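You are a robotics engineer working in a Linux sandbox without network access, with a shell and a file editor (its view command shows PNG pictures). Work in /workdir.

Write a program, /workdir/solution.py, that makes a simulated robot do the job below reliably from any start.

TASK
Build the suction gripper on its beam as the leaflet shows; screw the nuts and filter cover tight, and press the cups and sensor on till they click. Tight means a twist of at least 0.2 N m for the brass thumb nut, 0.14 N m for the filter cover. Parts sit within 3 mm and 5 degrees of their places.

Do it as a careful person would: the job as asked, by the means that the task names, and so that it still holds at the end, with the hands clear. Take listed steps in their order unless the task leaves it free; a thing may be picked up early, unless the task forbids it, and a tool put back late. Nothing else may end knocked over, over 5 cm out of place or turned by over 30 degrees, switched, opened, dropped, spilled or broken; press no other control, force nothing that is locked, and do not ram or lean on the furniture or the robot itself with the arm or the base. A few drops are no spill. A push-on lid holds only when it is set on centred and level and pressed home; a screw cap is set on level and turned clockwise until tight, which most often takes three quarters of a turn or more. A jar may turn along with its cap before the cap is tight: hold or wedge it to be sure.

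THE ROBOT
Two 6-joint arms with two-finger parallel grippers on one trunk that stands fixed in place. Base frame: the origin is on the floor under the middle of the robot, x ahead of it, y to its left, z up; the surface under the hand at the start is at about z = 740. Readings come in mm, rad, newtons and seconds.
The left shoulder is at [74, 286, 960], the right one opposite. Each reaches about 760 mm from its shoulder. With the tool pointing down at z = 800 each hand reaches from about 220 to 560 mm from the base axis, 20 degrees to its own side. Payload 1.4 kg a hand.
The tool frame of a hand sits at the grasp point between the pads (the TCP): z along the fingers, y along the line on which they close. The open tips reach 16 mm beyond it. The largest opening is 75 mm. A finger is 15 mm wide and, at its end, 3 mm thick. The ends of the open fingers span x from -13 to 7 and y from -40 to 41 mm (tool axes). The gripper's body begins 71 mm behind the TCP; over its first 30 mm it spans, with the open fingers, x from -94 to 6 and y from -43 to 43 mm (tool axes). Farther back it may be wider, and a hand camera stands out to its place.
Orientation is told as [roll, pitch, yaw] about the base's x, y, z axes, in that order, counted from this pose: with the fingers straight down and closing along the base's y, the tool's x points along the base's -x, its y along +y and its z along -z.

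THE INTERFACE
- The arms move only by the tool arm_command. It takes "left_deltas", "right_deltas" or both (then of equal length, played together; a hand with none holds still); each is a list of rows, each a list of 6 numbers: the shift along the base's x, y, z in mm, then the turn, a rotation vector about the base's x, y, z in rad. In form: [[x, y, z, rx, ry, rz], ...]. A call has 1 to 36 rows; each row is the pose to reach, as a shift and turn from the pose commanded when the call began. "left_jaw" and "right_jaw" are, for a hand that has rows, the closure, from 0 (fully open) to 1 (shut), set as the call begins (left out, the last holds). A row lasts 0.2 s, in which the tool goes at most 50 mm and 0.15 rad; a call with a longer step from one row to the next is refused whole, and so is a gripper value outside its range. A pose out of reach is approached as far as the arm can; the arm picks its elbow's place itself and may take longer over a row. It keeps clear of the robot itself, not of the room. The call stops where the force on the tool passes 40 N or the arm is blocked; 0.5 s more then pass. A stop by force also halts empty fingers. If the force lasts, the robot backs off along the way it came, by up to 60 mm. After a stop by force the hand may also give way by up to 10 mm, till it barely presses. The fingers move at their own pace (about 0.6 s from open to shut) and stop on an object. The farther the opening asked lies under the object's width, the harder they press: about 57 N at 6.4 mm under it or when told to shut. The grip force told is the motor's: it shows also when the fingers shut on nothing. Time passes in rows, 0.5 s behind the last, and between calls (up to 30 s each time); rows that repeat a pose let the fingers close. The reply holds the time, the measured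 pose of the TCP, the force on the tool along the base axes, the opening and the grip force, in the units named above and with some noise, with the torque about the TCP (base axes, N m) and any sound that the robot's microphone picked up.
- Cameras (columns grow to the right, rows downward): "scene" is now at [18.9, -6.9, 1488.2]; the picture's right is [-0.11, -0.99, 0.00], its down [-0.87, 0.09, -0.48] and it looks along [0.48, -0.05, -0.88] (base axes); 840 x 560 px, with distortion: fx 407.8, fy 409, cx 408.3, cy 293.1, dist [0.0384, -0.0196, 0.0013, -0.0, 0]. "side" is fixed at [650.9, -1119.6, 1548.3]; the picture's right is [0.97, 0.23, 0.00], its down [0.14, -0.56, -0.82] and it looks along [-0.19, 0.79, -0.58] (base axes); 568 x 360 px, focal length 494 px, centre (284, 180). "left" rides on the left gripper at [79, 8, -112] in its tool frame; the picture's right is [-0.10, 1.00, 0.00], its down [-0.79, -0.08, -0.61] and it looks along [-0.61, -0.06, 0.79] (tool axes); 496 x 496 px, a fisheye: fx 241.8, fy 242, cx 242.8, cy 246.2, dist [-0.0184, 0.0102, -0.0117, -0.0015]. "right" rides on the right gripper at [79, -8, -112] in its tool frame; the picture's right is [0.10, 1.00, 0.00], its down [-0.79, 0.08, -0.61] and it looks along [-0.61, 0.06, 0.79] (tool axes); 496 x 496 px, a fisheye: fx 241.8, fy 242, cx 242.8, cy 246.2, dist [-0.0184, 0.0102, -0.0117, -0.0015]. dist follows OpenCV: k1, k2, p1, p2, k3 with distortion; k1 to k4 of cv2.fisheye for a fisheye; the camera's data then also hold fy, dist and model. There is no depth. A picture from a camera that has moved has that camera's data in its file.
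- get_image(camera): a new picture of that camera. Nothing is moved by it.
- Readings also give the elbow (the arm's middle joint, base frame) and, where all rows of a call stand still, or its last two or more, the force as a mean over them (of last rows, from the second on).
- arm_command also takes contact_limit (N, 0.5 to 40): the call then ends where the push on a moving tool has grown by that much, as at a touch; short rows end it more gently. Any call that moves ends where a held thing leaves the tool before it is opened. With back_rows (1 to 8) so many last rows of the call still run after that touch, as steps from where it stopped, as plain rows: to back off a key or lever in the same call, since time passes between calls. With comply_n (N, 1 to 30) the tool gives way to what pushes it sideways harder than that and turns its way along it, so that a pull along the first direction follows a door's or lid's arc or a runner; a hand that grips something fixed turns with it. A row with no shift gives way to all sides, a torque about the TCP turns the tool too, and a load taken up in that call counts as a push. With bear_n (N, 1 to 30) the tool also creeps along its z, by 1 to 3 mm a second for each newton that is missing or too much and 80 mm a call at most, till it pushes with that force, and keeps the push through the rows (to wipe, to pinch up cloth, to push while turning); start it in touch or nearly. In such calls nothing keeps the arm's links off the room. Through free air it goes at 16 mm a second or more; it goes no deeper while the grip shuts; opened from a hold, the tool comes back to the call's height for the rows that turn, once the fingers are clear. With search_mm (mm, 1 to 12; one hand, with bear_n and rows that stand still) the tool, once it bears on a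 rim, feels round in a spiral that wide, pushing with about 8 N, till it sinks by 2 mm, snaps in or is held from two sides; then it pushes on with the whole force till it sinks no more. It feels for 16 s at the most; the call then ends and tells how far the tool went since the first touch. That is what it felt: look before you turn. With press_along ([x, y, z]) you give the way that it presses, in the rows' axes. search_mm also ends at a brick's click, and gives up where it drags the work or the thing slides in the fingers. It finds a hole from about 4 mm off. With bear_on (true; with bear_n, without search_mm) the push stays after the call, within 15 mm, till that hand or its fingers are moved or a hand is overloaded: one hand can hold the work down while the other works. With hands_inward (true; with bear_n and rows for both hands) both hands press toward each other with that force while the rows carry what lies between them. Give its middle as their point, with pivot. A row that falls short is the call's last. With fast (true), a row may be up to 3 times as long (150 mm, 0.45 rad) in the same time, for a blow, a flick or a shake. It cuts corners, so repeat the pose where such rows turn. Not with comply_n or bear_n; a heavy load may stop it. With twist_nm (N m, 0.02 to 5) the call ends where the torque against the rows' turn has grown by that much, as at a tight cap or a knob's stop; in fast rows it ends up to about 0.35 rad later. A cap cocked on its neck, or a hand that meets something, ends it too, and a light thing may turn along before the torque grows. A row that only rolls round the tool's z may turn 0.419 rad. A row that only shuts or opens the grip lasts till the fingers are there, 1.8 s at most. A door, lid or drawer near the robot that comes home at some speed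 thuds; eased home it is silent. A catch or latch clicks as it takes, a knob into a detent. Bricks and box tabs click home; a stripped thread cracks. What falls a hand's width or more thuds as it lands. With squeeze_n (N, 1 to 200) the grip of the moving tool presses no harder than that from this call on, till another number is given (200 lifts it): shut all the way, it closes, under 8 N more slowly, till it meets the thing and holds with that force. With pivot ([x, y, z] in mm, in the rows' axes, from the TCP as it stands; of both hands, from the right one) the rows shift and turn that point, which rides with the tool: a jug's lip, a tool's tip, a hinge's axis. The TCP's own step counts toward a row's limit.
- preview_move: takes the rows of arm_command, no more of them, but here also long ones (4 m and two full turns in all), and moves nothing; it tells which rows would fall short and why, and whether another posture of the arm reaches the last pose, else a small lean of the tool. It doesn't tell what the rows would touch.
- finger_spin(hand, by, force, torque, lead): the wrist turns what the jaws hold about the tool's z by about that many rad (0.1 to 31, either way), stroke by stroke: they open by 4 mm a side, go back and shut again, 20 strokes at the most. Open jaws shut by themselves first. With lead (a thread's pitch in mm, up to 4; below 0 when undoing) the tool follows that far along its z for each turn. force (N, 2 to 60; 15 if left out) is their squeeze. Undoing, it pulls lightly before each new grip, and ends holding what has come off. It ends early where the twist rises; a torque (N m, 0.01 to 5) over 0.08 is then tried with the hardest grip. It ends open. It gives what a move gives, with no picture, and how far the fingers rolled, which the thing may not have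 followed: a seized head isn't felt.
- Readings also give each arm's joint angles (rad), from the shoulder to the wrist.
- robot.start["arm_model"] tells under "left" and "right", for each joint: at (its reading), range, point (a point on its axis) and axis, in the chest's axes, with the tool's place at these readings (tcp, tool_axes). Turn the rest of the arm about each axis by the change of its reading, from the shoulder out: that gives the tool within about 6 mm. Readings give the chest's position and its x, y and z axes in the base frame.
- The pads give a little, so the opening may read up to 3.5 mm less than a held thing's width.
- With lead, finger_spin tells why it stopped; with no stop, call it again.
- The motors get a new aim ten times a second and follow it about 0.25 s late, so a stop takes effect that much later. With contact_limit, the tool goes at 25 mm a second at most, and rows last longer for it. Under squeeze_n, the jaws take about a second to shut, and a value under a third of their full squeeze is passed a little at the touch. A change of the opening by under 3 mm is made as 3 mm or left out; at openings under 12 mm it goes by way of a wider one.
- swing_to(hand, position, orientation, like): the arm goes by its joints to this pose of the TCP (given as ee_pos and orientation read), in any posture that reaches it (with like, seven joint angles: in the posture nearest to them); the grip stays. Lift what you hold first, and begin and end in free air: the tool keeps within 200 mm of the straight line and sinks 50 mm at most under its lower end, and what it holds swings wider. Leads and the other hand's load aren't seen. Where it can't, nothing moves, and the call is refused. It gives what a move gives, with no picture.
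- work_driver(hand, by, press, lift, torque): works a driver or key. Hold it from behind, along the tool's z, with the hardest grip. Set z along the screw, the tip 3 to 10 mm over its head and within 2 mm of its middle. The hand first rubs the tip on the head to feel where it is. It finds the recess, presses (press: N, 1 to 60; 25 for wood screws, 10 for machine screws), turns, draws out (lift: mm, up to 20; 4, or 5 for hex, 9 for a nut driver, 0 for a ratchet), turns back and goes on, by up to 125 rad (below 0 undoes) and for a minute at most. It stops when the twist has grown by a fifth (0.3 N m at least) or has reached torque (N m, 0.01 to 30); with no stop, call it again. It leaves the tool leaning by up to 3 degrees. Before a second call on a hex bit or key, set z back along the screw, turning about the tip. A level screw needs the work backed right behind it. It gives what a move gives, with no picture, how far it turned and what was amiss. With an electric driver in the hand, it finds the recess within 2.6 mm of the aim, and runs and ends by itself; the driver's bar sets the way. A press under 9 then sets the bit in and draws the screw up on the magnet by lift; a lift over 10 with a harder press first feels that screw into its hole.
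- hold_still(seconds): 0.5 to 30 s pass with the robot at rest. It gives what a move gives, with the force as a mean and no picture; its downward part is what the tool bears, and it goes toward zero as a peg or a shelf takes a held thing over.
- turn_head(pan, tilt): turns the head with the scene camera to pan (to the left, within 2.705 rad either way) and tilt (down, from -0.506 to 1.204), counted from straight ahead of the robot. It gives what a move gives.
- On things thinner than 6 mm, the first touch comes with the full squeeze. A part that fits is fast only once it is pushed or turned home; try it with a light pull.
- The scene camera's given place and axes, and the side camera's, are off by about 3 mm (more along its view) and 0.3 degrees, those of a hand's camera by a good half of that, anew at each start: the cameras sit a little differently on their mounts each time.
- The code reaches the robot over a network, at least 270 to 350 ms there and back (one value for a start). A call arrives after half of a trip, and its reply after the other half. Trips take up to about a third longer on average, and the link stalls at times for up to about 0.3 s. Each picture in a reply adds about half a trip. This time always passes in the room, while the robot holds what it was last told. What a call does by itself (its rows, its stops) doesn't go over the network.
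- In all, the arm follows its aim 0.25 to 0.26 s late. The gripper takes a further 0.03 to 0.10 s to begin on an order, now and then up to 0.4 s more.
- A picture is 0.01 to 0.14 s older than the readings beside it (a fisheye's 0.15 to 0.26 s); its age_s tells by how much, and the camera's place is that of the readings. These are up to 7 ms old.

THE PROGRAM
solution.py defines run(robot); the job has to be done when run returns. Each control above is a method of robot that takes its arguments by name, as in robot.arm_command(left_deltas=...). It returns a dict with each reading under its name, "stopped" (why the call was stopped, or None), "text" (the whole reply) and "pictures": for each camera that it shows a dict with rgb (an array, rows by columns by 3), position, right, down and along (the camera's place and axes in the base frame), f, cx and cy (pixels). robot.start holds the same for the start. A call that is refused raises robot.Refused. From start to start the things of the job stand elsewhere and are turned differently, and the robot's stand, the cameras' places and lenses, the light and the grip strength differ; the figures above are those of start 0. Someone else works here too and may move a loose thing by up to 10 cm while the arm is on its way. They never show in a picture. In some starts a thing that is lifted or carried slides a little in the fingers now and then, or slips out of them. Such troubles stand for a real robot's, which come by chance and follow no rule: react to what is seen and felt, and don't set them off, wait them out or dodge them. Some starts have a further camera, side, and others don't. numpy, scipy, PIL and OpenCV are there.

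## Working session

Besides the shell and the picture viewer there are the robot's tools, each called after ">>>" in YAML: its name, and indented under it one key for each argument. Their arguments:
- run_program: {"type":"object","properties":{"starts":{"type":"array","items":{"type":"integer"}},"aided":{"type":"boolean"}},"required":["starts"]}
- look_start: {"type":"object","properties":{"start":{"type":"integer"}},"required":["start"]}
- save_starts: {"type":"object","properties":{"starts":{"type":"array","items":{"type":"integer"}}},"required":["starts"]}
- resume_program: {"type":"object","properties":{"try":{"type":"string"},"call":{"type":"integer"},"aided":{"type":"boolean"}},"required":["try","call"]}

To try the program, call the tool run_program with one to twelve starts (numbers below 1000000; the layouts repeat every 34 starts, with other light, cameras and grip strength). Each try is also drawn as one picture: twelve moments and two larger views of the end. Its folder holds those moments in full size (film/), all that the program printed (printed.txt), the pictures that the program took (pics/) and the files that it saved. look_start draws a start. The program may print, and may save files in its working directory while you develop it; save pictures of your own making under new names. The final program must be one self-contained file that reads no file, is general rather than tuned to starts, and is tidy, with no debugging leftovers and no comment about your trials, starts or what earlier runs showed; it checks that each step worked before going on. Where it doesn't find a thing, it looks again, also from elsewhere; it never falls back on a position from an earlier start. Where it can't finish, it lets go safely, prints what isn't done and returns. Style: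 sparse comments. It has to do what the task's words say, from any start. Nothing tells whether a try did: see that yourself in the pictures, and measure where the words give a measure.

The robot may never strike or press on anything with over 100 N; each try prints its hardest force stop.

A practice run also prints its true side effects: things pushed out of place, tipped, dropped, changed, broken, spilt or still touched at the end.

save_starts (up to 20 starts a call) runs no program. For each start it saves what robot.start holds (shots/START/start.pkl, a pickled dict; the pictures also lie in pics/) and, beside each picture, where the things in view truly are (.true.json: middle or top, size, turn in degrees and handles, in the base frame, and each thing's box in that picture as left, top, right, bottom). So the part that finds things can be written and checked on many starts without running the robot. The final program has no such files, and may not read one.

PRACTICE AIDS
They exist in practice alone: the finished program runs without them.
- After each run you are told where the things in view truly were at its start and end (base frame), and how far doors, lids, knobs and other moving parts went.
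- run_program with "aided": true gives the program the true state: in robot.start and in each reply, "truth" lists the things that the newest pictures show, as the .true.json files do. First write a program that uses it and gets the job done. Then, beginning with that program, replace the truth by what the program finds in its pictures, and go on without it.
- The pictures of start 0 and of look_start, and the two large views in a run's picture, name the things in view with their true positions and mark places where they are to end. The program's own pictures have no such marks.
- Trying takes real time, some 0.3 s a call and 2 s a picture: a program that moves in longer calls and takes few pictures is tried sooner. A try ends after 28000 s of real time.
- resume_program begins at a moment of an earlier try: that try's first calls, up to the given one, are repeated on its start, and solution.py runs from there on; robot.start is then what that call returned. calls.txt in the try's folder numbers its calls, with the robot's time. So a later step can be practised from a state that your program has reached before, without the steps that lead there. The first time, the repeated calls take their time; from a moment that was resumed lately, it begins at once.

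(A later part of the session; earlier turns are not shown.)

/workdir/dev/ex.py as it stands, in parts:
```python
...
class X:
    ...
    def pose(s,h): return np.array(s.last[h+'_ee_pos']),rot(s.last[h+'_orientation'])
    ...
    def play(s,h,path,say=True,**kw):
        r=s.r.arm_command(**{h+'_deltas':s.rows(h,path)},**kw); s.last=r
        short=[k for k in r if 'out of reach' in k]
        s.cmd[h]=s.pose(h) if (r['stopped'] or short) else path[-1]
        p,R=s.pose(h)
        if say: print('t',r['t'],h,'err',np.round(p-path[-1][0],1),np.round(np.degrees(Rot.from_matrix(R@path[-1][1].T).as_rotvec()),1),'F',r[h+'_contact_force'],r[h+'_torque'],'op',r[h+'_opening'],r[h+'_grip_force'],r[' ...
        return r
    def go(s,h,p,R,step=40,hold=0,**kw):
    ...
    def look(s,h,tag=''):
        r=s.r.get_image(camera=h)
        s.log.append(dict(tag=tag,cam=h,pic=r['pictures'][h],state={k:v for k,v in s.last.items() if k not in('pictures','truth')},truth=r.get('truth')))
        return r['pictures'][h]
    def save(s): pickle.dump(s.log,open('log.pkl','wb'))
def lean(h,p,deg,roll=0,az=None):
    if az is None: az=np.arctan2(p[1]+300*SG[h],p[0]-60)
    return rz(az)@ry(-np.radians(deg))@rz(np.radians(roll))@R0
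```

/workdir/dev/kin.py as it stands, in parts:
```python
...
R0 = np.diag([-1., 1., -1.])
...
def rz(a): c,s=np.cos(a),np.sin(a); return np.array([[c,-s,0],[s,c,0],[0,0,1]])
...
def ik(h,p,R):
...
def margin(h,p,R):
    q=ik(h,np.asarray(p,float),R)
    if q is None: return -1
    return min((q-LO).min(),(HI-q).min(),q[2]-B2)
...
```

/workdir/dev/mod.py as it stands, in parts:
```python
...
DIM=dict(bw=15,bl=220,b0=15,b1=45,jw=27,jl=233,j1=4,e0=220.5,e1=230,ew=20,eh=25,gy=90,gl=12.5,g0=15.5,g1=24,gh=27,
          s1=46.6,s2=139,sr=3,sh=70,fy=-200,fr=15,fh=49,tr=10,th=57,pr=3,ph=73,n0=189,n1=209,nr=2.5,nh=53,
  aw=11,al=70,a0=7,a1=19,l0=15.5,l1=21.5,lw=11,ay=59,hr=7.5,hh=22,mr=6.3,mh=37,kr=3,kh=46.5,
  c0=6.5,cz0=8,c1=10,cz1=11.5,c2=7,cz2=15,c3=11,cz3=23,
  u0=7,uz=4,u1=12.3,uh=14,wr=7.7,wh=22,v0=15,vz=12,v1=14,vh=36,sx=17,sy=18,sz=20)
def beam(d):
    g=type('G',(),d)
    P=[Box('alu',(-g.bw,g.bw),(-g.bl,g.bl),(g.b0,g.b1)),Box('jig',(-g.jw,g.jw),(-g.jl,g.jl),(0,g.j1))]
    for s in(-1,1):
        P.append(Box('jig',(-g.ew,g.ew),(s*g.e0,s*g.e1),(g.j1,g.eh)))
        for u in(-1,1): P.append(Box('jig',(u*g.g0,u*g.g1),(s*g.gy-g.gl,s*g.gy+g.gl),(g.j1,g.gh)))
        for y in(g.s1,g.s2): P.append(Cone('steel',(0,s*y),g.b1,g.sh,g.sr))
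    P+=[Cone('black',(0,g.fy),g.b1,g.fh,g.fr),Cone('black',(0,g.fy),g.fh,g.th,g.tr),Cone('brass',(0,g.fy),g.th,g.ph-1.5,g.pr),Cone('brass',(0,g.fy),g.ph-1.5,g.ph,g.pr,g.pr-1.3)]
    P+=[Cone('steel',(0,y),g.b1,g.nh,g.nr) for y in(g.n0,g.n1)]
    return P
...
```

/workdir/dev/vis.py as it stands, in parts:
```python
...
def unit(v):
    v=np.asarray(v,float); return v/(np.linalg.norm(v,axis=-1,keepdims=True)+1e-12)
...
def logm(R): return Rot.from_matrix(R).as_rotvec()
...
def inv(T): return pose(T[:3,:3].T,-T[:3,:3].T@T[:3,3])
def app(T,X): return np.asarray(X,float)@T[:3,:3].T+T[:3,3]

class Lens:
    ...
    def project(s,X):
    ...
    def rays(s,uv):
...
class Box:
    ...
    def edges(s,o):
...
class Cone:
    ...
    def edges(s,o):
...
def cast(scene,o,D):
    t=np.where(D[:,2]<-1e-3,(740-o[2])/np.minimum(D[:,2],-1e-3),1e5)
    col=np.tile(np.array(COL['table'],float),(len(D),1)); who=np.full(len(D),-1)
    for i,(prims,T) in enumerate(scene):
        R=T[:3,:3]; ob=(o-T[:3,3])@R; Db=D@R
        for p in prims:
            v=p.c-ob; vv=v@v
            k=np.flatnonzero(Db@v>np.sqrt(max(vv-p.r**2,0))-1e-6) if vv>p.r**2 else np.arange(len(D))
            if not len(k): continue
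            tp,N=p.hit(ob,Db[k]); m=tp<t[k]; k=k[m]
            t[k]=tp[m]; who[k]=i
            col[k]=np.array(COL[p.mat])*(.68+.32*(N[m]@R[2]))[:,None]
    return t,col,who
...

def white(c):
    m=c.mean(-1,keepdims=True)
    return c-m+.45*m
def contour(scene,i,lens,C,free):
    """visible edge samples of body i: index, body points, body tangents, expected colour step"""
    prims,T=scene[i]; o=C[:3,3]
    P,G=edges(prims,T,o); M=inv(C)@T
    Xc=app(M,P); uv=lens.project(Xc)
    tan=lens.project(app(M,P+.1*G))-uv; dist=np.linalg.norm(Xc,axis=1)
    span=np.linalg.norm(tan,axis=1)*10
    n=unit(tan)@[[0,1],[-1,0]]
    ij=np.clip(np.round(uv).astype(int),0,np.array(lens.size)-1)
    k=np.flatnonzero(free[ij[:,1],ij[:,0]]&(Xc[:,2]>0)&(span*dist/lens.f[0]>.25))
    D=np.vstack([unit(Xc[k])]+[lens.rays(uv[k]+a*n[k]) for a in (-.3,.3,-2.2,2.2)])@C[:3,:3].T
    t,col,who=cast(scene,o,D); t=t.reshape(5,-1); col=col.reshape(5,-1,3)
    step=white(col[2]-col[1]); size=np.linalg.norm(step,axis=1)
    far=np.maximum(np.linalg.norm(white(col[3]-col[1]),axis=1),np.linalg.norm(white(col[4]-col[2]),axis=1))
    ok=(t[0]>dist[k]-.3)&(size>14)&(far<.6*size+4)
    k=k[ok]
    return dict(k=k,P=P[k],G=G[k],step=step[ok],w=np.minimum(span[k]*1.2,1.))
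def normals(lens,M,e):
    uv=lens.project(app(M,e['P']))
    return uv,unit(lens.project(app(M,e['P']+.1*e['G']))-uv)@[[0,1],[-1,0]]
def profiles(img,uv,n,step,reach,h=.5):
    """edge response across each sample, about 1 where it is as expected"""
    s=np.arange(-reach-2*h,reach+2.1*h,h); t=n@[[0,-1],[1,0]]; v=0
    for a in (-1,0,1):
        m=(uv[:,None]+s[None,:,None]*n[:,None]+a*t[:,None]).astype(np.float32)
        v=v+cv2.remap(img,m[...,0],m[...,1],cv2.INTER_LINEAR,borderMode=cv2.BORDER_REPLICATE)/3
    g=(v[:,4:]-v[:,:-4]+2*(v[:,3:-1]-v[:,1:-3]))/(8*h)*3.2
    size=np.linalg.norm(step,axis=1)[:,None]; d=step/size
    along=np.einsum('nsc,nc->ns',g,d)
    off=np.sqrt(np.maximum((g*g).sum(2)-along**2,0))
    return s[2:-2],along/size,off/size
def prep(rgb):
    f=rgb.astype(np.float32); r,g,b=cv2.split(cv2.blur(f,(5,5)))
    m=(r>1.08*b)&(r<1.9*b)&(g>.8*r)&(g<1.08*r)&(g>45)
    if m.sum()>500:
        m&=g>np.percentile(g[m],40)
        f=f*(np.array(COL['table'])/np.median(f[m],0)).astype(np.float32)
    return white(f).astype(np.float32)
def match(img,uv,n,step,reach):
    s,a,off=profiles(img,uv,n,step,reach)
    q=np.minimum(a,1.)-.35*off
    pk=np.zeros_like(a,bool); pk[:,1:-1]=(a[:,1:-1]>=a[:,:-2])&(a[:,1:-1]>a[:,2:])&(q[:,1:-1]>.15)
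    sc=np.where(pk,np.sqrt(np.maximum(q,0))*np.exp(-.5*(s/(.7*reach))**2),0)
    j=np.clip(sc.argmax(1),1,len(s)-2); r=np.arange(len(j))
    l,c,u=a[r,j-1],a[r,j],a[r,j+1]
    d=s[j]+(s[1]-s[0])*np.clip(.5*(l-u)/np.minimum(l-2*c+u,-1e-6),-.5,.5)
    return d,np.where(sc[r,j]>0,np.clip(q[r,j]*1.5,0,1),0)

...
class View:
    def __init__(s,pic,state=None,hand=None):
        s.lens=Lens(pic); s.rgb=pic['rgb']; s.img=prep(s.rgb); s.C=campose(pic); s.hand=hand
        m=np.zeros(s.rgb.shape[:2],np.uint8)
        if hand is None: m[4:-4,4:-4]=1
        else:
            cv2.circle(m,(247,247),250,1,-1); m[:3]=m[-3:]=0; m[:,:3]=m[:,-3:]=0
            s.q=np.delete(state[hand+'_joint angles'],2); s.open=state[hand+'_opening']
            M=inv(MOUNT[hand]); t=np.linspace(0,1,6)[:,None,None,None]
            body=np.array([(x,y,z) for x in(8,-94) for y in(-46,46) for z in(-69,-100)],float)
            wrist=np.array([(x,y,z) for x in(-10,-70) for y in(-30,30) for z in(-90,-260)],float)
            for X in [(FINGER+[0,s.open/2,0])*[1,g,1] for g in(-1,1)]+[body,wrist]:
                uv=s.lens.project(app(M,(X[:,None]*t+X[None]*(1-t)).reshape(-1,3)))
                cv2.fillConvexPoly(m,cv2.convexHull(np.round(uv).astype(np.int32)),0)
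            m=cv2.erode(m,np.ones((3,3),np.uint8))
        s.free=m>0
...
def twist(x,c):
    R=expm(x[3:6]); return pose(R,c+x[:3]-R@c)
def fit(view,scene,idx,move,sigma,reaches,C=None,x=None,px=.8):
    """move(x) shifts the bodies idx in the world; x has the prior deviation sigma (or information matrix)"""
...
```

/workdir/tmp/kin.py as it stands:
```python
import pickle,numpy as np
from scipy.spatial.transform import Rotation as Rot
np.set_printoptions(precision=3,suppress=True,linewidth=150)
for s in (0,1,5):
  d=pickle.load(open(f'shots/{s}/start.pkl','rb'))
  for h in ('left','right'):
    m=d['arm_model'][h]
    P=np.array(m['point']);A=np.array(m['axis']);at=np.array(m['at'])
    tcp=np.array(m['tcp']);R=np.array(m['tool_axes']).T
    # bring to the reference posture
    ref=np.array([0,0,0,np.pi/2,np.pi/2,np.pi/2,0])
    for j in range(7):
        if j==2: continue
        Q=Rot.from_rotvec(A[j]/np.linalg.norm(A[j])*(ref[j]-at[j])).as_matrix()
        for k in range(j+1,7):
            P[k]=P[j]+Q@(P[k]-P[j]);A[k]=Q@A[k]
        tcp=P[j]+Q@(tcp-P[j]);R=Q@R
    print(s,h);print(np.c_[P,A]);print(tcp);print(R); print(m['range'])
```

View /workdir/tmp/a.png

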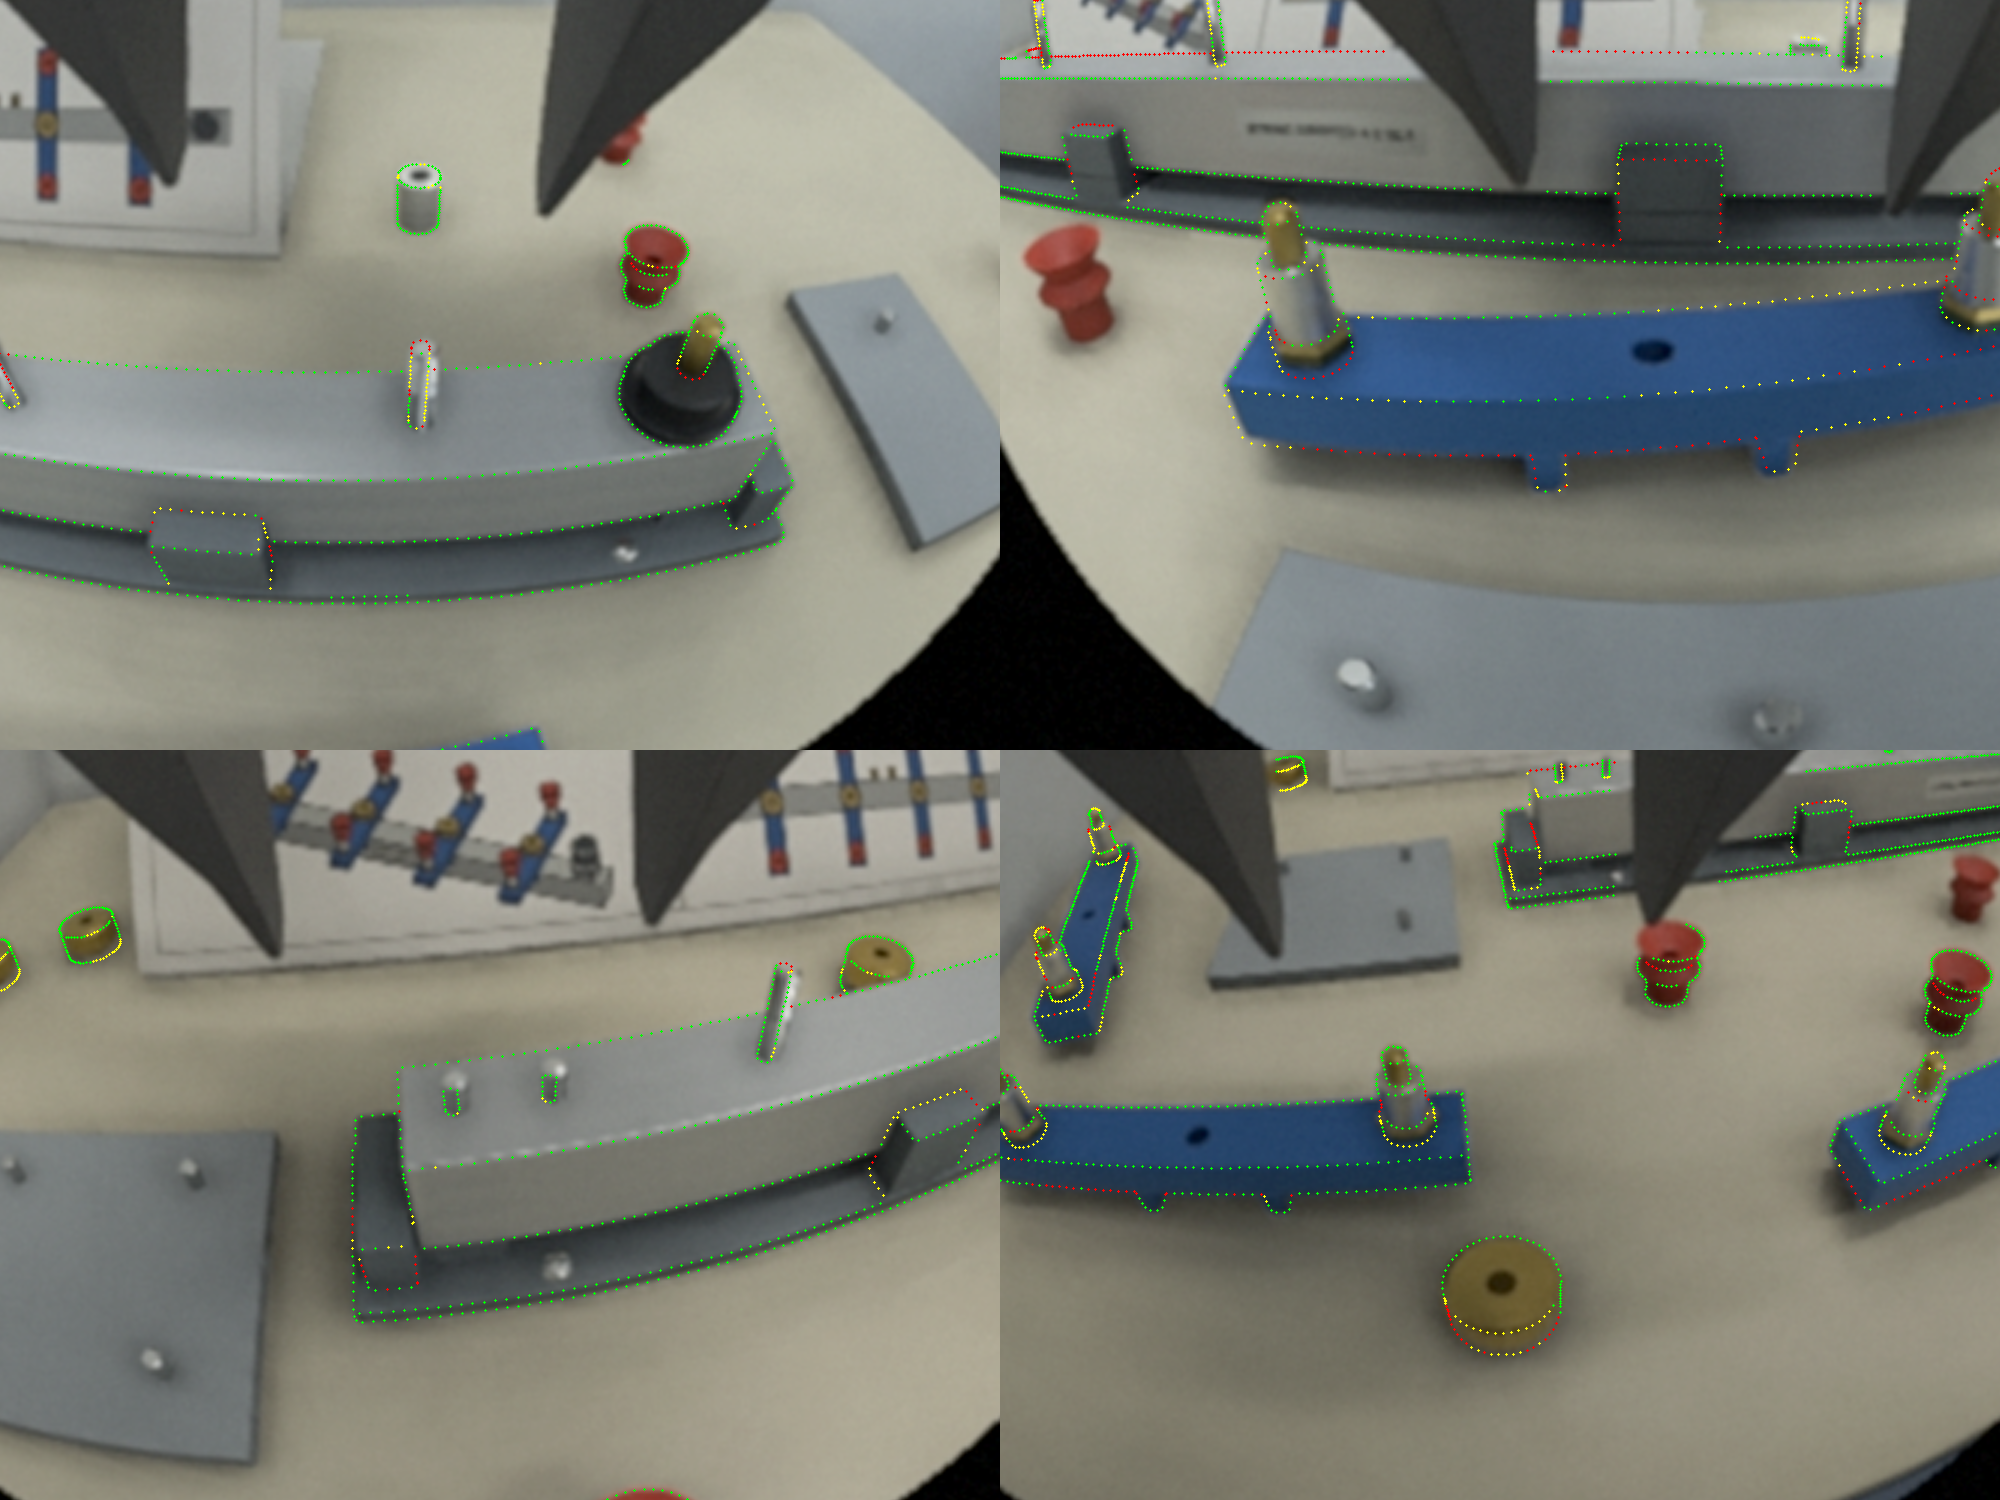

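```bash
cd /workdir; cat > solution.py <<'E'
import sys; sys.path.insert(0,'/workdir/dev')
from ex import *
np.set_printoptions(precision=1,suppress=True,linewidth=170)
def run(robot):
    x=X(robot); h='right'
    x.go('left',[300,380,980],R0)
    def rep(tag,tgt):
        q=np.delete(x.last[h+'_joint angles'],2); p,R=x.pose(h)
        print(tag,'t',x.last['t'],'dq mrad',(q-ik(h,*x.cmd[h]))*1e3,'err',p-tgt[0],np.degrees(Rot.from_matrix(R@tgt[1].T).as_rotvec()),'F',x.last[h+'_contact_force'])
    def fix(tgt,n=2,g=1):
        p,R=x.pose(h); c=x.cmd[h]
        w=Rot.from_matrix(tgt[1]@R.T).as_rotvec()
        x.play(h,[(c[0]+g*(tgt[0]-p),Rot.from_rotvec(g*w).as_matrix()@c[1])]*n,say=False); rep('fix',tgt)
    for p,l in (([520,-80,870],25),([400,-300,830],10)):
        tgt=(np.array(p,float),lean(h,p,l))
        x.go(h,*tgt,say=False); rep('go',tgt)
        for i in range(3): x.play(h,[x.cmd[h]]*2,say=False); rep('hold',tgt)
        x.last=robot.hold_still(seconds=3); rep('still',tgt)
        for i in range(5): fix(tgt)
        for d in ([2,0,0],[-2,0,0],[0,2,0],[0,-2,0],[0,0,-2],[0,0,2]):
            for i in range(4):
                x.play(h,[(x.cmd[h][0]+d,x.cmd[h][1])],say=False); rep(str(d),tgt)
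        for i in range(3): fix(tgt)
    print(x.last['text'])
E
```

```text
(no output)
```

>>> run_program:
  starts: [0]

```text
start 0: the program ran to its end; ended at 93 s after 75 calls; force stops 0; side effects: none; picture: runs/006_start0/film.png
truly, at the start (base frame, mm): blue cross arm middle [405.0, -115.0, 763.0], turned 9.0 degrees; blue cross arm middle [310.0, 76.0, 763.0], turned -177.0 degrees; blue cross arm middle [464.0, 390.0, 763.0], turned -78.0 degrees; blue cross arm middle [340.0, 307.0, 763.0], turned 0.0 degrees; white filter element middle [619.0, -170.0, 751.0], turned -147.0 degrees; brass thumb nut middle [623.0, 378.0, 747.0], turned 13.0 degrees; red suction cup middle [541.0, -432.0, 751.0], turned -36.0 degrees; red suction cup middle [660.0, -262.0, 751.0], turned 101.0 degrees; brass thumb nut middle [556.0, 32.0, 747.0], turned 22.0 degrees; red suction cup middle [293.0, -297.0, 751.0], turned 53.0 degrees; red suction cup middle [359.0, 77.0, 751.0], turned 28.0 degrees; brass thumb nut middle [296.0, 233.0, 747.0], turned 169.0 degrees; red suction cup middle [572.0, -247.0, 751.0], turned 80.0 degrees; red suction cup middle [246.0, -141.0, 751.0], turned -121.0 degrees; brass thumb nut middle [644.0, 333.0, 747.0], turned 169.0 degrees; red suction cup middle [402.0, 167.0, 751.0], turned 134.0 degrees
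truly, at the end (base frame, mm): blue cross arm middle [405.0, -115.0, 763.0], turned 9.0 degrees; blue cross arm middle [310.0, 76.0, 763.0], turned -177.0 degrees; blue cross arm middle [464.0, 390.0, 763.0], turned -78.0 degrees; blue cross arm middle [340.0, 307.0, 763.0], turned 0.0 degrees; white filter element middle [619.0, -170.0, 751.0], turned -147.0 degrees; brass thumb nut middle [623.0, 378.0, 747.0], turned 13.0 degrees; red suction cup middle [541.0, -432.0, 751.0], turned -36.0 degrees; red suction cup middle [660.0, -262.0, 751.0], turned 101.0 degrees; brass thumb nut middle [556.0, 32.0, 747.0], turned 22.0 degrees; red suction cup middle [293.0, -297.0, 751.0], turned 53.0 degrees; red suction cup middle [359.0, 77.0, 751.0], turned 28.0 degrees; brass thumb nut middle [296.0, 233.0, 747.0], turned 169.0 degrees; red suction cup middle [572.0, -247.0, 751.0], turned 80.0 degrees; red suction cup middle [246.0, -141.0, 751.0], turned -121.0 degrees; brass thumb nut middle [644.0, 333.0, 747.0], turned 169.0 degrees; red suction cup middle [402.0, 167.0, 751.0], turned 134.0 degrees
[ -2.   16.1 -10.3   7.    7.1 -10.1] err [4.2 6.  2.5] [ 0.  -0.7  0.9] F [2.5, -0.3, -0.1]
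[0, -2, 0] t 78.3 dq mrad [  2.7  16.2 -10.4   7.    8.2  -4.5] err [4.1 5.4 2.5] [ 0.  -0.7  0.9] F [2.7, 0.5, 0.2]
[0, -2, 0] t 79.3 dq mrad [  2.3  16.3 -10.5   7.    9.3  -1. ] err [3.9 3.7 2.4] [ 0.  -0.7  0.7] F [2.1, 0.5, -0.5]
[0, -2, 0] t 80.4 dq mrad [  8.   16.3 -10.5   6.9   8.4   4.6] err [3.8 3.5 2.3] [ 0.  -0.7  0.7] F [1.8, 0.1, -0.7]
[0, 0, -2] t 81.4 dq mrad [  8.   12.5 -12.1  12.3   8.4   4.6] err [3.7 3.4 2.2] [ 0.  -0.7  0.7] F [2.2, 1.5, -0.3]
[0, 0, -2] t 82.5 dq mrad [  8.    8.6 -13.6  19.7   8.4   4.6] err [2.7 3.5 1.4] [ 0.  -0.6  0.7] F [2.2, 0.5, 0.4]
[0, 0, -2] t 83.5 dq mrad [  8.    4.7 -12.1  23.1   8.4   4.6] err [2.  3.5 0.3] [ 0.  -0.6  0.7] F [0.7, 1.4, 1.4]
[0, 0, -2] t 84.6 dq mrad [  8.    0.7 -13.5  25.4   8.4   4.6] err [ 2.5  3.4 -0.3] [ 0.  -0.7  0.7] F [2.1, -0.5, 0.4]
[0, 0, 2] t 85.6 dq mrad [  8.    4.7 -10.1  16.1   8.4   4.6] err [ 2.6  3.4 -0.3] [ 0.  -0.7  0.7] F [1.9, 1.4, 0.2]
[0, 0, 2] t 86.7 dq mrad [ 8.   8.6 -6.6 10.7  8.4  4.6] err [ 2.5  3.4 -0.3] [ 0.  -0.7  0.7] F [1.1, 0.6, 0.7]
[0, 0, 2] t 87.7 dq mrad [ 8.  12.5 -3.1  3.3  8.4  4.6] err [ 2.5  3.3 -0.2] [ 0.  -0.7  0.6] F [1.4, -0.8, 0.3]
[0, 0, 2] t 88.8 dq mrad [ 8.  14.3  0.5 -4.1  8.4  4.6] err [2.5 3.3 0. ] [ 0.  -0.7  0.6] F [1.2, 0.5, -0.7]
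fix t 90.0 dq mrad [  7.6  12.6   3.1 -17.5   8.1   3.3] err [2.2 0.4 0.2] [ 0.1 -0.7  0.1] F [1.2, 1.1, -1.4]
fix t 91.3 dq mrad [  5.9  10.2   5.7 -29.1   5.6   1.6] err [ 2.1 -0.5  0.1] [ 0.1 -0.7  0. ] F [0.7, 0.0, -1.9]
fix t 92.5 dq mrad [  3.6   7.7   8.8 -32.1   5.2  -0.8] err [ 0.2 -0.3  0.2] [ 0.  -0.3  0. ] F [1.0, 0.4, -0.9]
t: 92.5
left_ee_pos: [296.2, 380.2, 979.5]
left_orientation: [0.007, 0.007, 0.007]
left_contact_force: [-0.5, 0.2, 0.3]
left_torque: [0.0, 0.02, -0.01]
left_opening: 75.0
left_grip_force: 0.0
left_joint angles: [-0.274, 0.077, 0.0, 1.749, 1.319, 1.58, -0.267]
left_elbow: [99.0, 311.0, 1222.9]
right_ee_pos: [400.2, -300.3, 830.2]
right_orientation: [0.0, -0.18, 0.0]
right_contact_force: [1.0, 0.4, -0.9]
right_torque: [0.04, -0.04, -0.02]
right_opening: 75.0
right_grip_force: 0.1
right_joint angles: [-0.002, 0.403, 0.0, 1.941, 0.618, 1.571, -0.002]
right_elbow: [183.9, -299.9, 1203.0]
right joints allow a turn about the tool's z of: [2.094, -2.094]
chest position: [0.1, 0.2, 960.0]
chest axes: [[1.0, 0.0, 0.0], [0.0, 1.0, 0.0], [0.0, 0.0, 1.0]]
head pan, tilt: [-0.106, 1.068]
```

```bash
cd /workdir; head -38 runs/$(ls runs | tail -1)/printed.txt
```

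```text
t 2.3 left err [-10.1  -1.9  -2.2] [0.7 1.2 2.1] F [-2.8, -0.1, -1.1] [0.01, 0.06, 0.04] op 75.0 0.1 None []
go t 4.6 dq mrad [ -1.1 -23.8  17.6  43.   -4.8  26. ] err [-12.7  -4.5   3.6] [-0.1  2.4 -1.4] F [-3.8, -1.9, -0.9]
hold t 5.8 dq mrad [ -1.1 -23.8  12.6  38.   -4.8  14. ] err [-9.8 -3.8  5.5] [-0.1  1.6 -0.7] F [-4.9, -1.9, -0.5]
hold t 7.1 dq mrad [ -1.1 -23.8  12.6  36.   -4.8  14. ] err [-9.7 -3.7  5.6] [-0.1  1.6 -0.7] F [-4.3, -2.5, 0.7]
hold t 8.3 dq mrad [ -1.1 -23.8  12.6  36.   -4.8  14. ] err [-9.5 -3.5  5.6] [-0.1  1.6 -0.7] F [-4.5, -2.4, -0.4]
still t 12.2 dq mrad [ -1.1 -21.8  10.6  36.   -4.8  14. ] err [-9.  -3.1  5.6] [ 0.   1.6 -0.7] F [-4.4, -2.0, -0.2]
fix t 13.4 dq mrad [ -2.3 -32.5  21.   29.5 -11.1  16.8] err [-0.3  0.6  2.4] [ 0.4 -0.2 -0.1] F [-4.6, -2.0, -0.9]
fix t 14.7 dq mrad [ -2.4 -27.2  19.4  24.2 -14.7  19.5] err [ 1.   0.7 -1.5] [ 0.3 -0.1  0. ] F [-4.5, -2.3, 0.2]
fix t 15.9 dq mrad [ -3.6 -24.2  11.   15.9 -12.3  18.4] err [3.8 1.2 1.5] [ 0.2 -0.7 -0.1] F [-4.8, -1.8, -0.9]
fix t 17.2 dq mrad [ -4.  -20.5   1.8   8.7 -10.   14.1] err [3.9 1.2 1.6] [ 0.2 -0.8  0.2] F [-1.1, -1.8, 1.3]
fix t 18.4 dq mrad [ -2.5 -17.7  -6.2   0.2  -9.2   9.2] err [3.7 1.3 1.4] [ 0.2 -0.7  0.3] F [-1.7, -0.8, 0.0]
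[2, 0, 0] t 19.5 dq mrad [ -0.7 -25.7   7.8  -5.8  -8.5  10.8] err [3.6 1.3 1.2] [ 0.2 -0.7  0.3] F [-3.9, -2.1, 0.1]
[2, 0, 0] t 20.5 dq mrad [ -0.9 -23.8  12.9 -11.8  -9.8  12.4] err [ 5.3  1.6 -1.1] [ 0.1 -0.6  0.1] F [-5.7, -2.8, -0.6]
[2, 0, 0] t 21.7 dq mrad [ -1.1 -24.9  11.3 -15.   -9.   14. ] err [8.3 2.4 0.2] [ 0.2 -0.9  0.1] F [-5.0, -2.1, -0.7]
[2, 0, 0] t 22.7 dq mrad [  0.6 -29.2  22.8 -21.3  -8.3  13.6] err [ 8.7  2.  -1.2] [ 0.2 -0.8  0.1] F [-5.6, -2.2, -1.2]
[-2, 0, 0] t 23.8 dq mrad [ -1.1 -20.9   8.3 -15.   -7.   12. ] err [ 8.5  2.5 -1.1] [ 0.2 -0.8  0.2] F [-3.0, -0.9, -0.6]
[-2, 0, 0] t 24.8 dq mrad [ -0.9 -12.8  -6.1  -8.8  -7.8  10.4] err [ 8.3  3.  -1. ] [ 0.2 -0.9  0.2] F [-0.5, -0.9, -0.5]
[-2, 0, 0] t 25.9 dq mrad [ -0.7  -4.7 -18.2  -2.8  -8.5   8.8] err [ 7.8  3.  -1.5] [ 0.2 -0.8  0.4] F [2.1, 1.1, 0.2]
[-2, 0, 0] t 26.9 dq mrad [ -2.5   3.3 -15.2   3.2  -9.2   7.2] err [ 3.5  1.1 -6.5] [-0.3  0.1  0.4] F [2.5, 1.2, 1.0]
[0, 2, 0] t 28.0 dq mrad [ -6.2  -0.6  -8.4   0.3 -10.8   5.8] err [ 3.4  1.2 -6.6] [-0.3  0.1  0.4] F [1.3, 0.0, 0.5]
[0, 2, 0] t 29.0 dq mrad [ -7.9  -4.5  -1.5  -2.7 -12.3   2.4] err [ 2.9  1.9 -6.6] [-0.3  0.1  0.4] F [0.7, -0.3, 0.2]
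[0, 2, 0] t 30.1 dq mrad [ -6.6  -7.5   3.4  -5.8 -13.8  -1. ] err [ 2.   4.5 -6.8] [-0.3  0.1  0.6] F [-1.3, -1.3, 0.0]
[0, 2, 0] t 31.1 dq mrad [ -7.3 -11.5  10.5  -8.9 -14.3  -4.4] err [ 1.2  5.9 -6.8] [-0.3  0.1  0.8] F [-1.8, -1.0, -0.4]
[0, -2, 0] t 32.2 dq mrad [ -3.6  -7.5   3.4  -5.8 -12.8  -1. ] err [ 1.2  6.  -6.8] [-0.3  0.1  0.8] F [-0.9, -1.4, -0.7]
[0, -2, 0] t 33.2 dq mrad [ -0.9  -3.5  -3.5  -2.7 -11.3   2.4] err [ 1.7  4.9 -6.9] [-0.4  0.   0.7] F [-0.4, -0.4, 0.3]
[0, -2, 0] t 34.3 dq mrad [ 0.8 -0.6 -8.4  0.3 -9.8  5.8] err [ 1.8  4.6 -6.8] [-0.4  0.   0.7] F [0.9, 0.1, 0.8]
[0, -2, 0] t 35.3 dq mrad [  2.5   3.3 -15.2   3.2  -8.2   7.2] err [ 2.1  3.7 -6.6] [-0.4  0.   0.6] F [1.9, 1.8, -0.4]
[0, 0, -2] t 36.4 dq mrad [  2.5   1.4 -17.    9.9  -8.2   7.2] err [ 1.6  3.2 -7.7] [-0.5  0.2  0.6] F [1.3, 1.4, 1.1]
[0, 0, -2] t 37.4 dq mrad [  2.5  -0.5 -17.8  16.6  -8.2   7.2] err [ 0.4  2.4 -9.3] [-0.6  0.5  0.6] F [1.7, 1.1, 0.6]
[0, 0, -2] t 38.5 dq mrad [  2.5  -2.5 -20.5  23.2  -8.2   7.2] err [ 0.4  2.3 -9.6] [-0.6  0.5  0.6] F [1.5, 1.2, 1.0]
[0, 0, -2] t 39.5 dq mrad [  2.5  -3.5 -24.1  27.9  -8.2   7.2] err [ -0.4   2.3 -10.4] [-0.7  0.6  0.6] F [1.1, 1.1, 0.7]
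[0, 0, 2] t 40.6 dq mrad [  2.5  -1.5 -19.5  23.2  -8.2   7.2] err [ -0.4   2.2 -10.4] [-0.7  0.6  0.6] F [0.3, 0.5, 0.9]
[0, 0, 2] t 41.6 dq mrad [  2.5   0.5 -14.8  16.6  -8.2   7.2] err [ -0.5   2.1 -10.4] [-0.7  0.6  0.6] F [0.5, -0.5, 0.3]
[0, 0, 2] t 42.7 dq mrad [  2.5   2.4 -10.    9.9  -8.2   7.2] err [ -0.4   2.  -10.4] [-0.7  0.6  0.6] F [0.1, 0.2, 0.2]
[0, 0, 2] t 43.7 dq mrad [ 2.5  3.3 -5.2  3.2 -8.2  7.2] err [ -0.5   2.1 -10.3] [-0.7  0.6  0.6] F [1.9, 0.0, -0.2]
fix t 45.0 dq mrad [  6.6  27.3 -10.3  -0.4  -4.    2.9] err [-0.6  1.3 -9.8] [-0.7  0.7  0.5] F [3.7, 1.7, -1.5]
fix t 46.2 dq mrad [ 10.   44.  -15.8  -2.5  -0.7  -3.1] err [ 0.6  0.4 -5.8] [-0.4  0.3  0.3] F [3.8, 2.9, 0.0]
fix t 47.5 dq mrad [  9.4  40.5 -19.   -6.5   1.6  -9.1] err [2.1 1.  1.9] [-0.  -0.6  0.2] F [4.9, 3.0, -0.4]
```

```bash
cd /workdir; python3 - <<'E'
s=open('dev/vis.py').read()
a=s.index('def white(c)');b=s.index('def normals')
s=s[:a]+'''def white(c):
    m=c.mean(-1,keepdims=True)
    return c-m+.45*m
def gauge(a,b):
    """colour weights under which a step from colour a to b reads 1; blind to shade beside a strong colour"""
    sa,sb=(np.ptp(c,axis=1)/c.max(1) for c in(a,b))
    u=unit(np.where((sa>sb)[:,None],b,a)); step=b-a
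    hue=step-u*(step*u).sum(1,keepdims=True)
    strong=(np.maximum(sa,sb)>.5)&(np.linalg.norm(hue,axis=1)>8)
    d=unit(np.where(strong[:,None],hue+.08*step,white(white(step))))
    return d/np.maximum((d*step).sum(1,keepdims=True),1)
def contour(scene,i,lens,C,free):
    """visible edge samples of body i: index, body points, body tangents, colour gauge, weight"""
    prims,T=scene[i]; o=C[:3,3]
    P,G=edges(prims,T,o); M=inv(C)@T
    Xc=app(M,P); uv=lens.project(Xc)
    tan=lens.project(app(M,P+.1*G))-uv; dist=np.linalg.norm(Xc,axis=1)
    span=np.linalg.norm(tan,axis=1)*10
    n=unit(tan)@[[0,1],[-1,0]]
    ij=np.clip(np.round(uv).astype(int),0,np.array(lens.size)-1)
    k=np.flatnonzero(free[ij[:,1],ij[:,0]]&(Xc[:,2]>0)&(span*dist/lens.f[0]>.25))
    D=np.vstack([unit(Xc[k])]+[lens.rays(uv[k]+a*n[k]) for a in (-.3,.3,-2.2,2.2)])@C[:3,:3].T
    t,col,who=cast(scene,o,D); t=t.reshape(5,-1); col=col.reshape(5,-1,3); shiny=(who==-2).reshape(5,-1)
    size=np.linalg.norm(white(col[2]-col[1]),axis=1); g=gauge(col[1],col[2])
    far=np.maximum(abs(((col[3]-col[1])*g).sum(1)),abs(((col[4]-col[2])*g).sum(1)))
    ok=(t[0]>dist[k]-.3)&(size>14)&(far<.7)&~shiny[1]&~shiny[2]
    k=k[ok]
    return dict(k=k,P=P[k],G=G[k],step=g[ok],w=np.minimum(span[k]*1.2,1.))
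'''+s[b:]
s=s.replace("t[k]=tp[m]; who[k]=i","t[k]=tp[m]; who[k]=-2 if p.mat=='steel' else i")
a=s.index("    g=(v[:,4:]");b=s.index('def prep')
s=s[:a]+'''    v=np.einsum('nsc,nc->ns',v,step)
    return s[2:-2],(v[:,4:]-v[:,:-4]+2*(v[:,3:-1]-v[:,1:-3]))/(8*h)*3.2
'''+s[b:]
s=s.replace("return white(f).astype(np.float32)","return f").replace("s,a,off=profiles","s,a=profiles").replace("q=np.minimum(a,1.)-.35*off","q=np.minimum(a,1.)-.25*np.clip(a-2,0,2)")
open('dev/vis.py','w').write(s)
s=open('dev/mod.py').read()
a=s.index('DIM=');b=s.index('def beam')
s=s[:a]+'''DIM=dict(bw=15,bl=220,b0=12.5,b1=42.5,jw=26,jl=236,j1=4.5,e0=221,e1=232,ew=20,eh=22.5,gy=92.4,gl=12,g0=15.3,g1=25.3,gh=27,
          s1=46,s2=138,sr=3,sh=67,fy=-198,fr=14.3,fh=46.5,tr=11,th=53,pr=3.3,ph=68,n0=188,n1=208,nr=2.5,nh=52,
  aw=11,al=70,a0=8,a1=20,l0=16,l1=21,lw=11,ay=56,hr=7,hh=24,mr=5.5,mh=37.5,kr=2.9,kh=46.8,
  c0=7,cz0=8,c1=10.3,cz1=11.5,c2=7.5,cz2=15.5,c3=11,cz3=22.5,
  u0=7,uz=4,u1=12.5,uh=13.5,wr=7.9,wh=22,v0=15,vz=12,v1=14,vh=36,sx=17,sy=18,sz=20)
'''+s[b:]
open('dev/mod.py','w').write(s)
E
cat > dev/loc.py <<'E'
from mod import *
BEAM=beam(DIM)
def planar(x,c): return twist(np.array([x[0],x[1],0,0,0,x[2]]),c)
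def find_beam(v):
    T=pose(None,(540,0,740)); e=contour([(BEAM,T)],0,v.lens,v.C,v.free)
    k=np.flatnonzero(np.random.default_rng(0).random(len(e['w']))<e['w']*500/e['w'].sum())
    e={a:b[k] for a,b in e.items()}
    img=cv2.GaussianBlur(v.img,(0,0),1.); W=inv(v.C); out=[]
    for yaw in np.radians([-4,-2,0,2,4]):
      for x in range(380,720,3):
        uv,n=normals(v.lens,W@pose(rz(yaw),(x,0,740)),e)
        ys=np.arange(-120,121,6)
        uv=v.lens.project(app(W,e['P']@rz(yaw).T+np.c_[0*ys+x,ys,0*ys+740][:,None]))
        a,b=(cv2.remap(img,*(uv+g*n).astype(np.float32).transpose(2,0,1),cv2.INTER_LINEAR,borderMode=cv2.BORDER_REPLICATE) for g in(-2,2))
        s=np.clip(((b-a)*e['step']).sum(2),-.3,.7).mean(1); out.append((s.max(),x,ys[s.argmax()],yaw))
    best=None
    for s,x,y,yaw in sorted(out)[-4:]:
        T=pose(rz(yaw),(x,y,740))
        r=fit(v,[(BEAM,T)],[0],lambda d:twist(d,T[:3,3]),[10,10,3,.004,.004,.02],[4,3,2,2,2])
        if best is None or r['score']>best[0]: best=r['score'],r['D']@T
    return best
if __name__=='__main__':
    import pickle,time
    res={}
    for s in range(36):
        d=pickle.load(open(f'/workdir/shots/{s}/start.pkl','rb'));t=time.time();o=[]
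        for c in('scene','side'):
            sc,T=find_beam(View(d['pictures'][c])); o+=[round(sc,2),np.round(T[:3,3]),np.round(np.degrees(logm(T[:3,:3]))[2],1)]
            if c=='scene': res[s]=T
        print(s,*o,round(time.time()-t,1))
    pickle.dump(res,open('/workdir/tmp/beams.pkl','wb'))
E
cd dev; export OMP_NUM_THREADS=1 OPENBLAS_NUM_THREADS=1; python3 loc.py
```

```text
0 0.51 [493. -20. 741.] 0.1 0.86 [493. -18. 740.] -0.1 1.6
1 0.78 [594.  33. 742.] -0.2 0.82 [595.  28. 739.] -0.1 1.7
2 0.83 [597. -28. 740.] -0.2 0.85 [594. -21. 740.] 0.1 1.6
3 0.88 [499.  35. 741.] -0.1 0.57 [491.  28. 740.] 0.2 1.6
4 0.78 [546. -18. 743.] -0.1 0.7 [544. -19. 740.] -0.2 1.6
5 0.81 [497.  26. 742.] -0.3 0.86 [492.  28. 740.] -0.0 1.6
6 0.83 [494.  25. 739.] -0.1 0.89 [493.  25. 740.] 0.0 1.5
7 0.79 [538. -26. 742.] 0.2 0.67 [538. -21. 740.] 0.1 1.6
8 0.83 [591.  31. 740.] 0.2 0.9 [589.  30. 740.] 0.0 1.6
9 0.83 [547. -18. 743.] -0.2 0.84 [546. -23. 739.] 0.1 1.6
10 0.69 [446. -22. 739.] 0.2 0.55 [441. -26. 740.] 0.2 1.5
11 0.78 [494.  24. 743.] -0.4 0.87 [489.  25. 739.] 0.1 1.6
12 0.83 [440.  27. 742.] -0.0 0.63 [446.  25. 740.] -0.2 1.6
13 0.81 [600.  31. 742.] -0.3 0.89 [588.  28. 740.] -0.0 1.6
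14 0.84 [548. -21. 741.] -0.4 0.8 [552. -15. 741.] -0.1 1.7
15 0.84 [492. -22. 740.] 0.1 0.91 [496. -13. 740.] -0.2 1.6
16 0.82 [641.  36. 744.] 0.1 0.88 [644.  26. 739.] -0.2 1.6
17 0.81 [500. -18. 741.] -0.4 0.85 [492. -24. 739.] -0.1 1.6
18 0.78 [597.  36. 743.] -0.1 0.89 [585.  21. 740.] 0.2 1.6
19 0.81 [499.  28. 739.] -0.4 0.87 [489.  32. 741.] 0.2 1.6
20 0.82 [444.  29. 743.] -0.2 0.79 [444.  25. 740.] -0.1 1.6
21 0.79 [547. -30. 739.] -0.1 0.87 [546. -24. 739.] -0.3 1.6
22 0.82 [491.  31. 743.] 0.0 0.76 [489.  30. 740.] 0.1 1.6
23 0.81 [588. -19. 739.] 0.2 0.76 [595. -18. 740.] -0.0 1.6
24 0.83 [496.  30. 742.] -0.4 0.54 [501.  29. 740.] -0.7 1.6
25 0.77 [537. -11. 744.] 0.2 0.88 [540. -21. 740.] 0.1 1.6
26 0.84 [546. -25. 738.] -0.1 0.68 [545. -18. 740.] 0.1 1.6
27 0.81 [491. -21. 739.] -0.0 0.65 [495. -18. 739.] -0.2 1.6
28 0.87 [585. -24. 742.] 0.4 0.77 [595. -15. 740.] -0.2 1.6
29 0.83 [497. -26. 739.] -0.2 0.83 [492. -24. 740.] -0.0 1.5
30 0.86 [495. -19. 741.] -0.3 0.87 [489. -18. 740.] -0.1 1.5
31 0.83 [493. -27. 741.] -0.2 0.88 [493. -22. 740.] 0.0 1.7
32 0.84 [596.  27. 740.] -0.3 0.88 [595.  26. 740.] -0.2 1.6
33 0.84 [442. -22. 737.] -0.1 0.83 [444. -17. 741.] -0.0 1.7
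34 0.84 [497. -19. 741.] -0.0 0.78 [496. -21. 740.] 0.1 1.7
35 0.84 [592.  27. 736.] 0.0 0.67 [591.  32. 740.] -0.3 1.7
```

```bash
cd /workdir; cat > solution.py <<'E'
import os; os.environ['OMP_NUM_THREADS']=os.environ['OPENBLAS_NUM_THREADS']='1'
import sys,time; sys.path.insert(0,'/workdir/dev')
from ex import *
from loc import *
def run(robot):
    print('wall',time.time())
    x=X(robot)
    sc,B=find_beam(View(robot.start['pictures']['scene'])); bx,by=B[:2,3]
    x.B=B
    def v(h,p,deg,roll=0,az=None):
        p=np.array(p,float)
        while margin(h,p,lean(h,p,deg,roll,az))<.06 and deg<60: deg+=2
        x.go(h,p,lean(h,p,deg,roll,az),hold=1); x.look(h)
    x.go('left',[300,380,980],R0)
    for h,g in(('right',-1),('left',1)):
        v(h,[bx-120,g*200,980],10,az=0)
        v(h,[bx-20,g*200,950],20,az=0)
        v(h,[bx,by+g*180,870],20,az=0)
        v(h,[bx-10,by+g*150,870],20,roll=50)
        v(h,[bx-10,by+g*150,870],20,roll=-50)
        v(h,[bx-20,by+g*60,870],25)
        v(h,[bx+20,by+g*40,880],40)
        v(h,[bx-150,by+g*60,870],10,az=0)
        v(h,[bx-200,g*300,870],15,az=-g*.6)
        v(h,[bx-30,g*360,870],20,az=-g*.7)
        x.go(h,[300,g*380,950],R0)
    x.save(); print('wall',time.time())
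E
```

```text
(no output)
```

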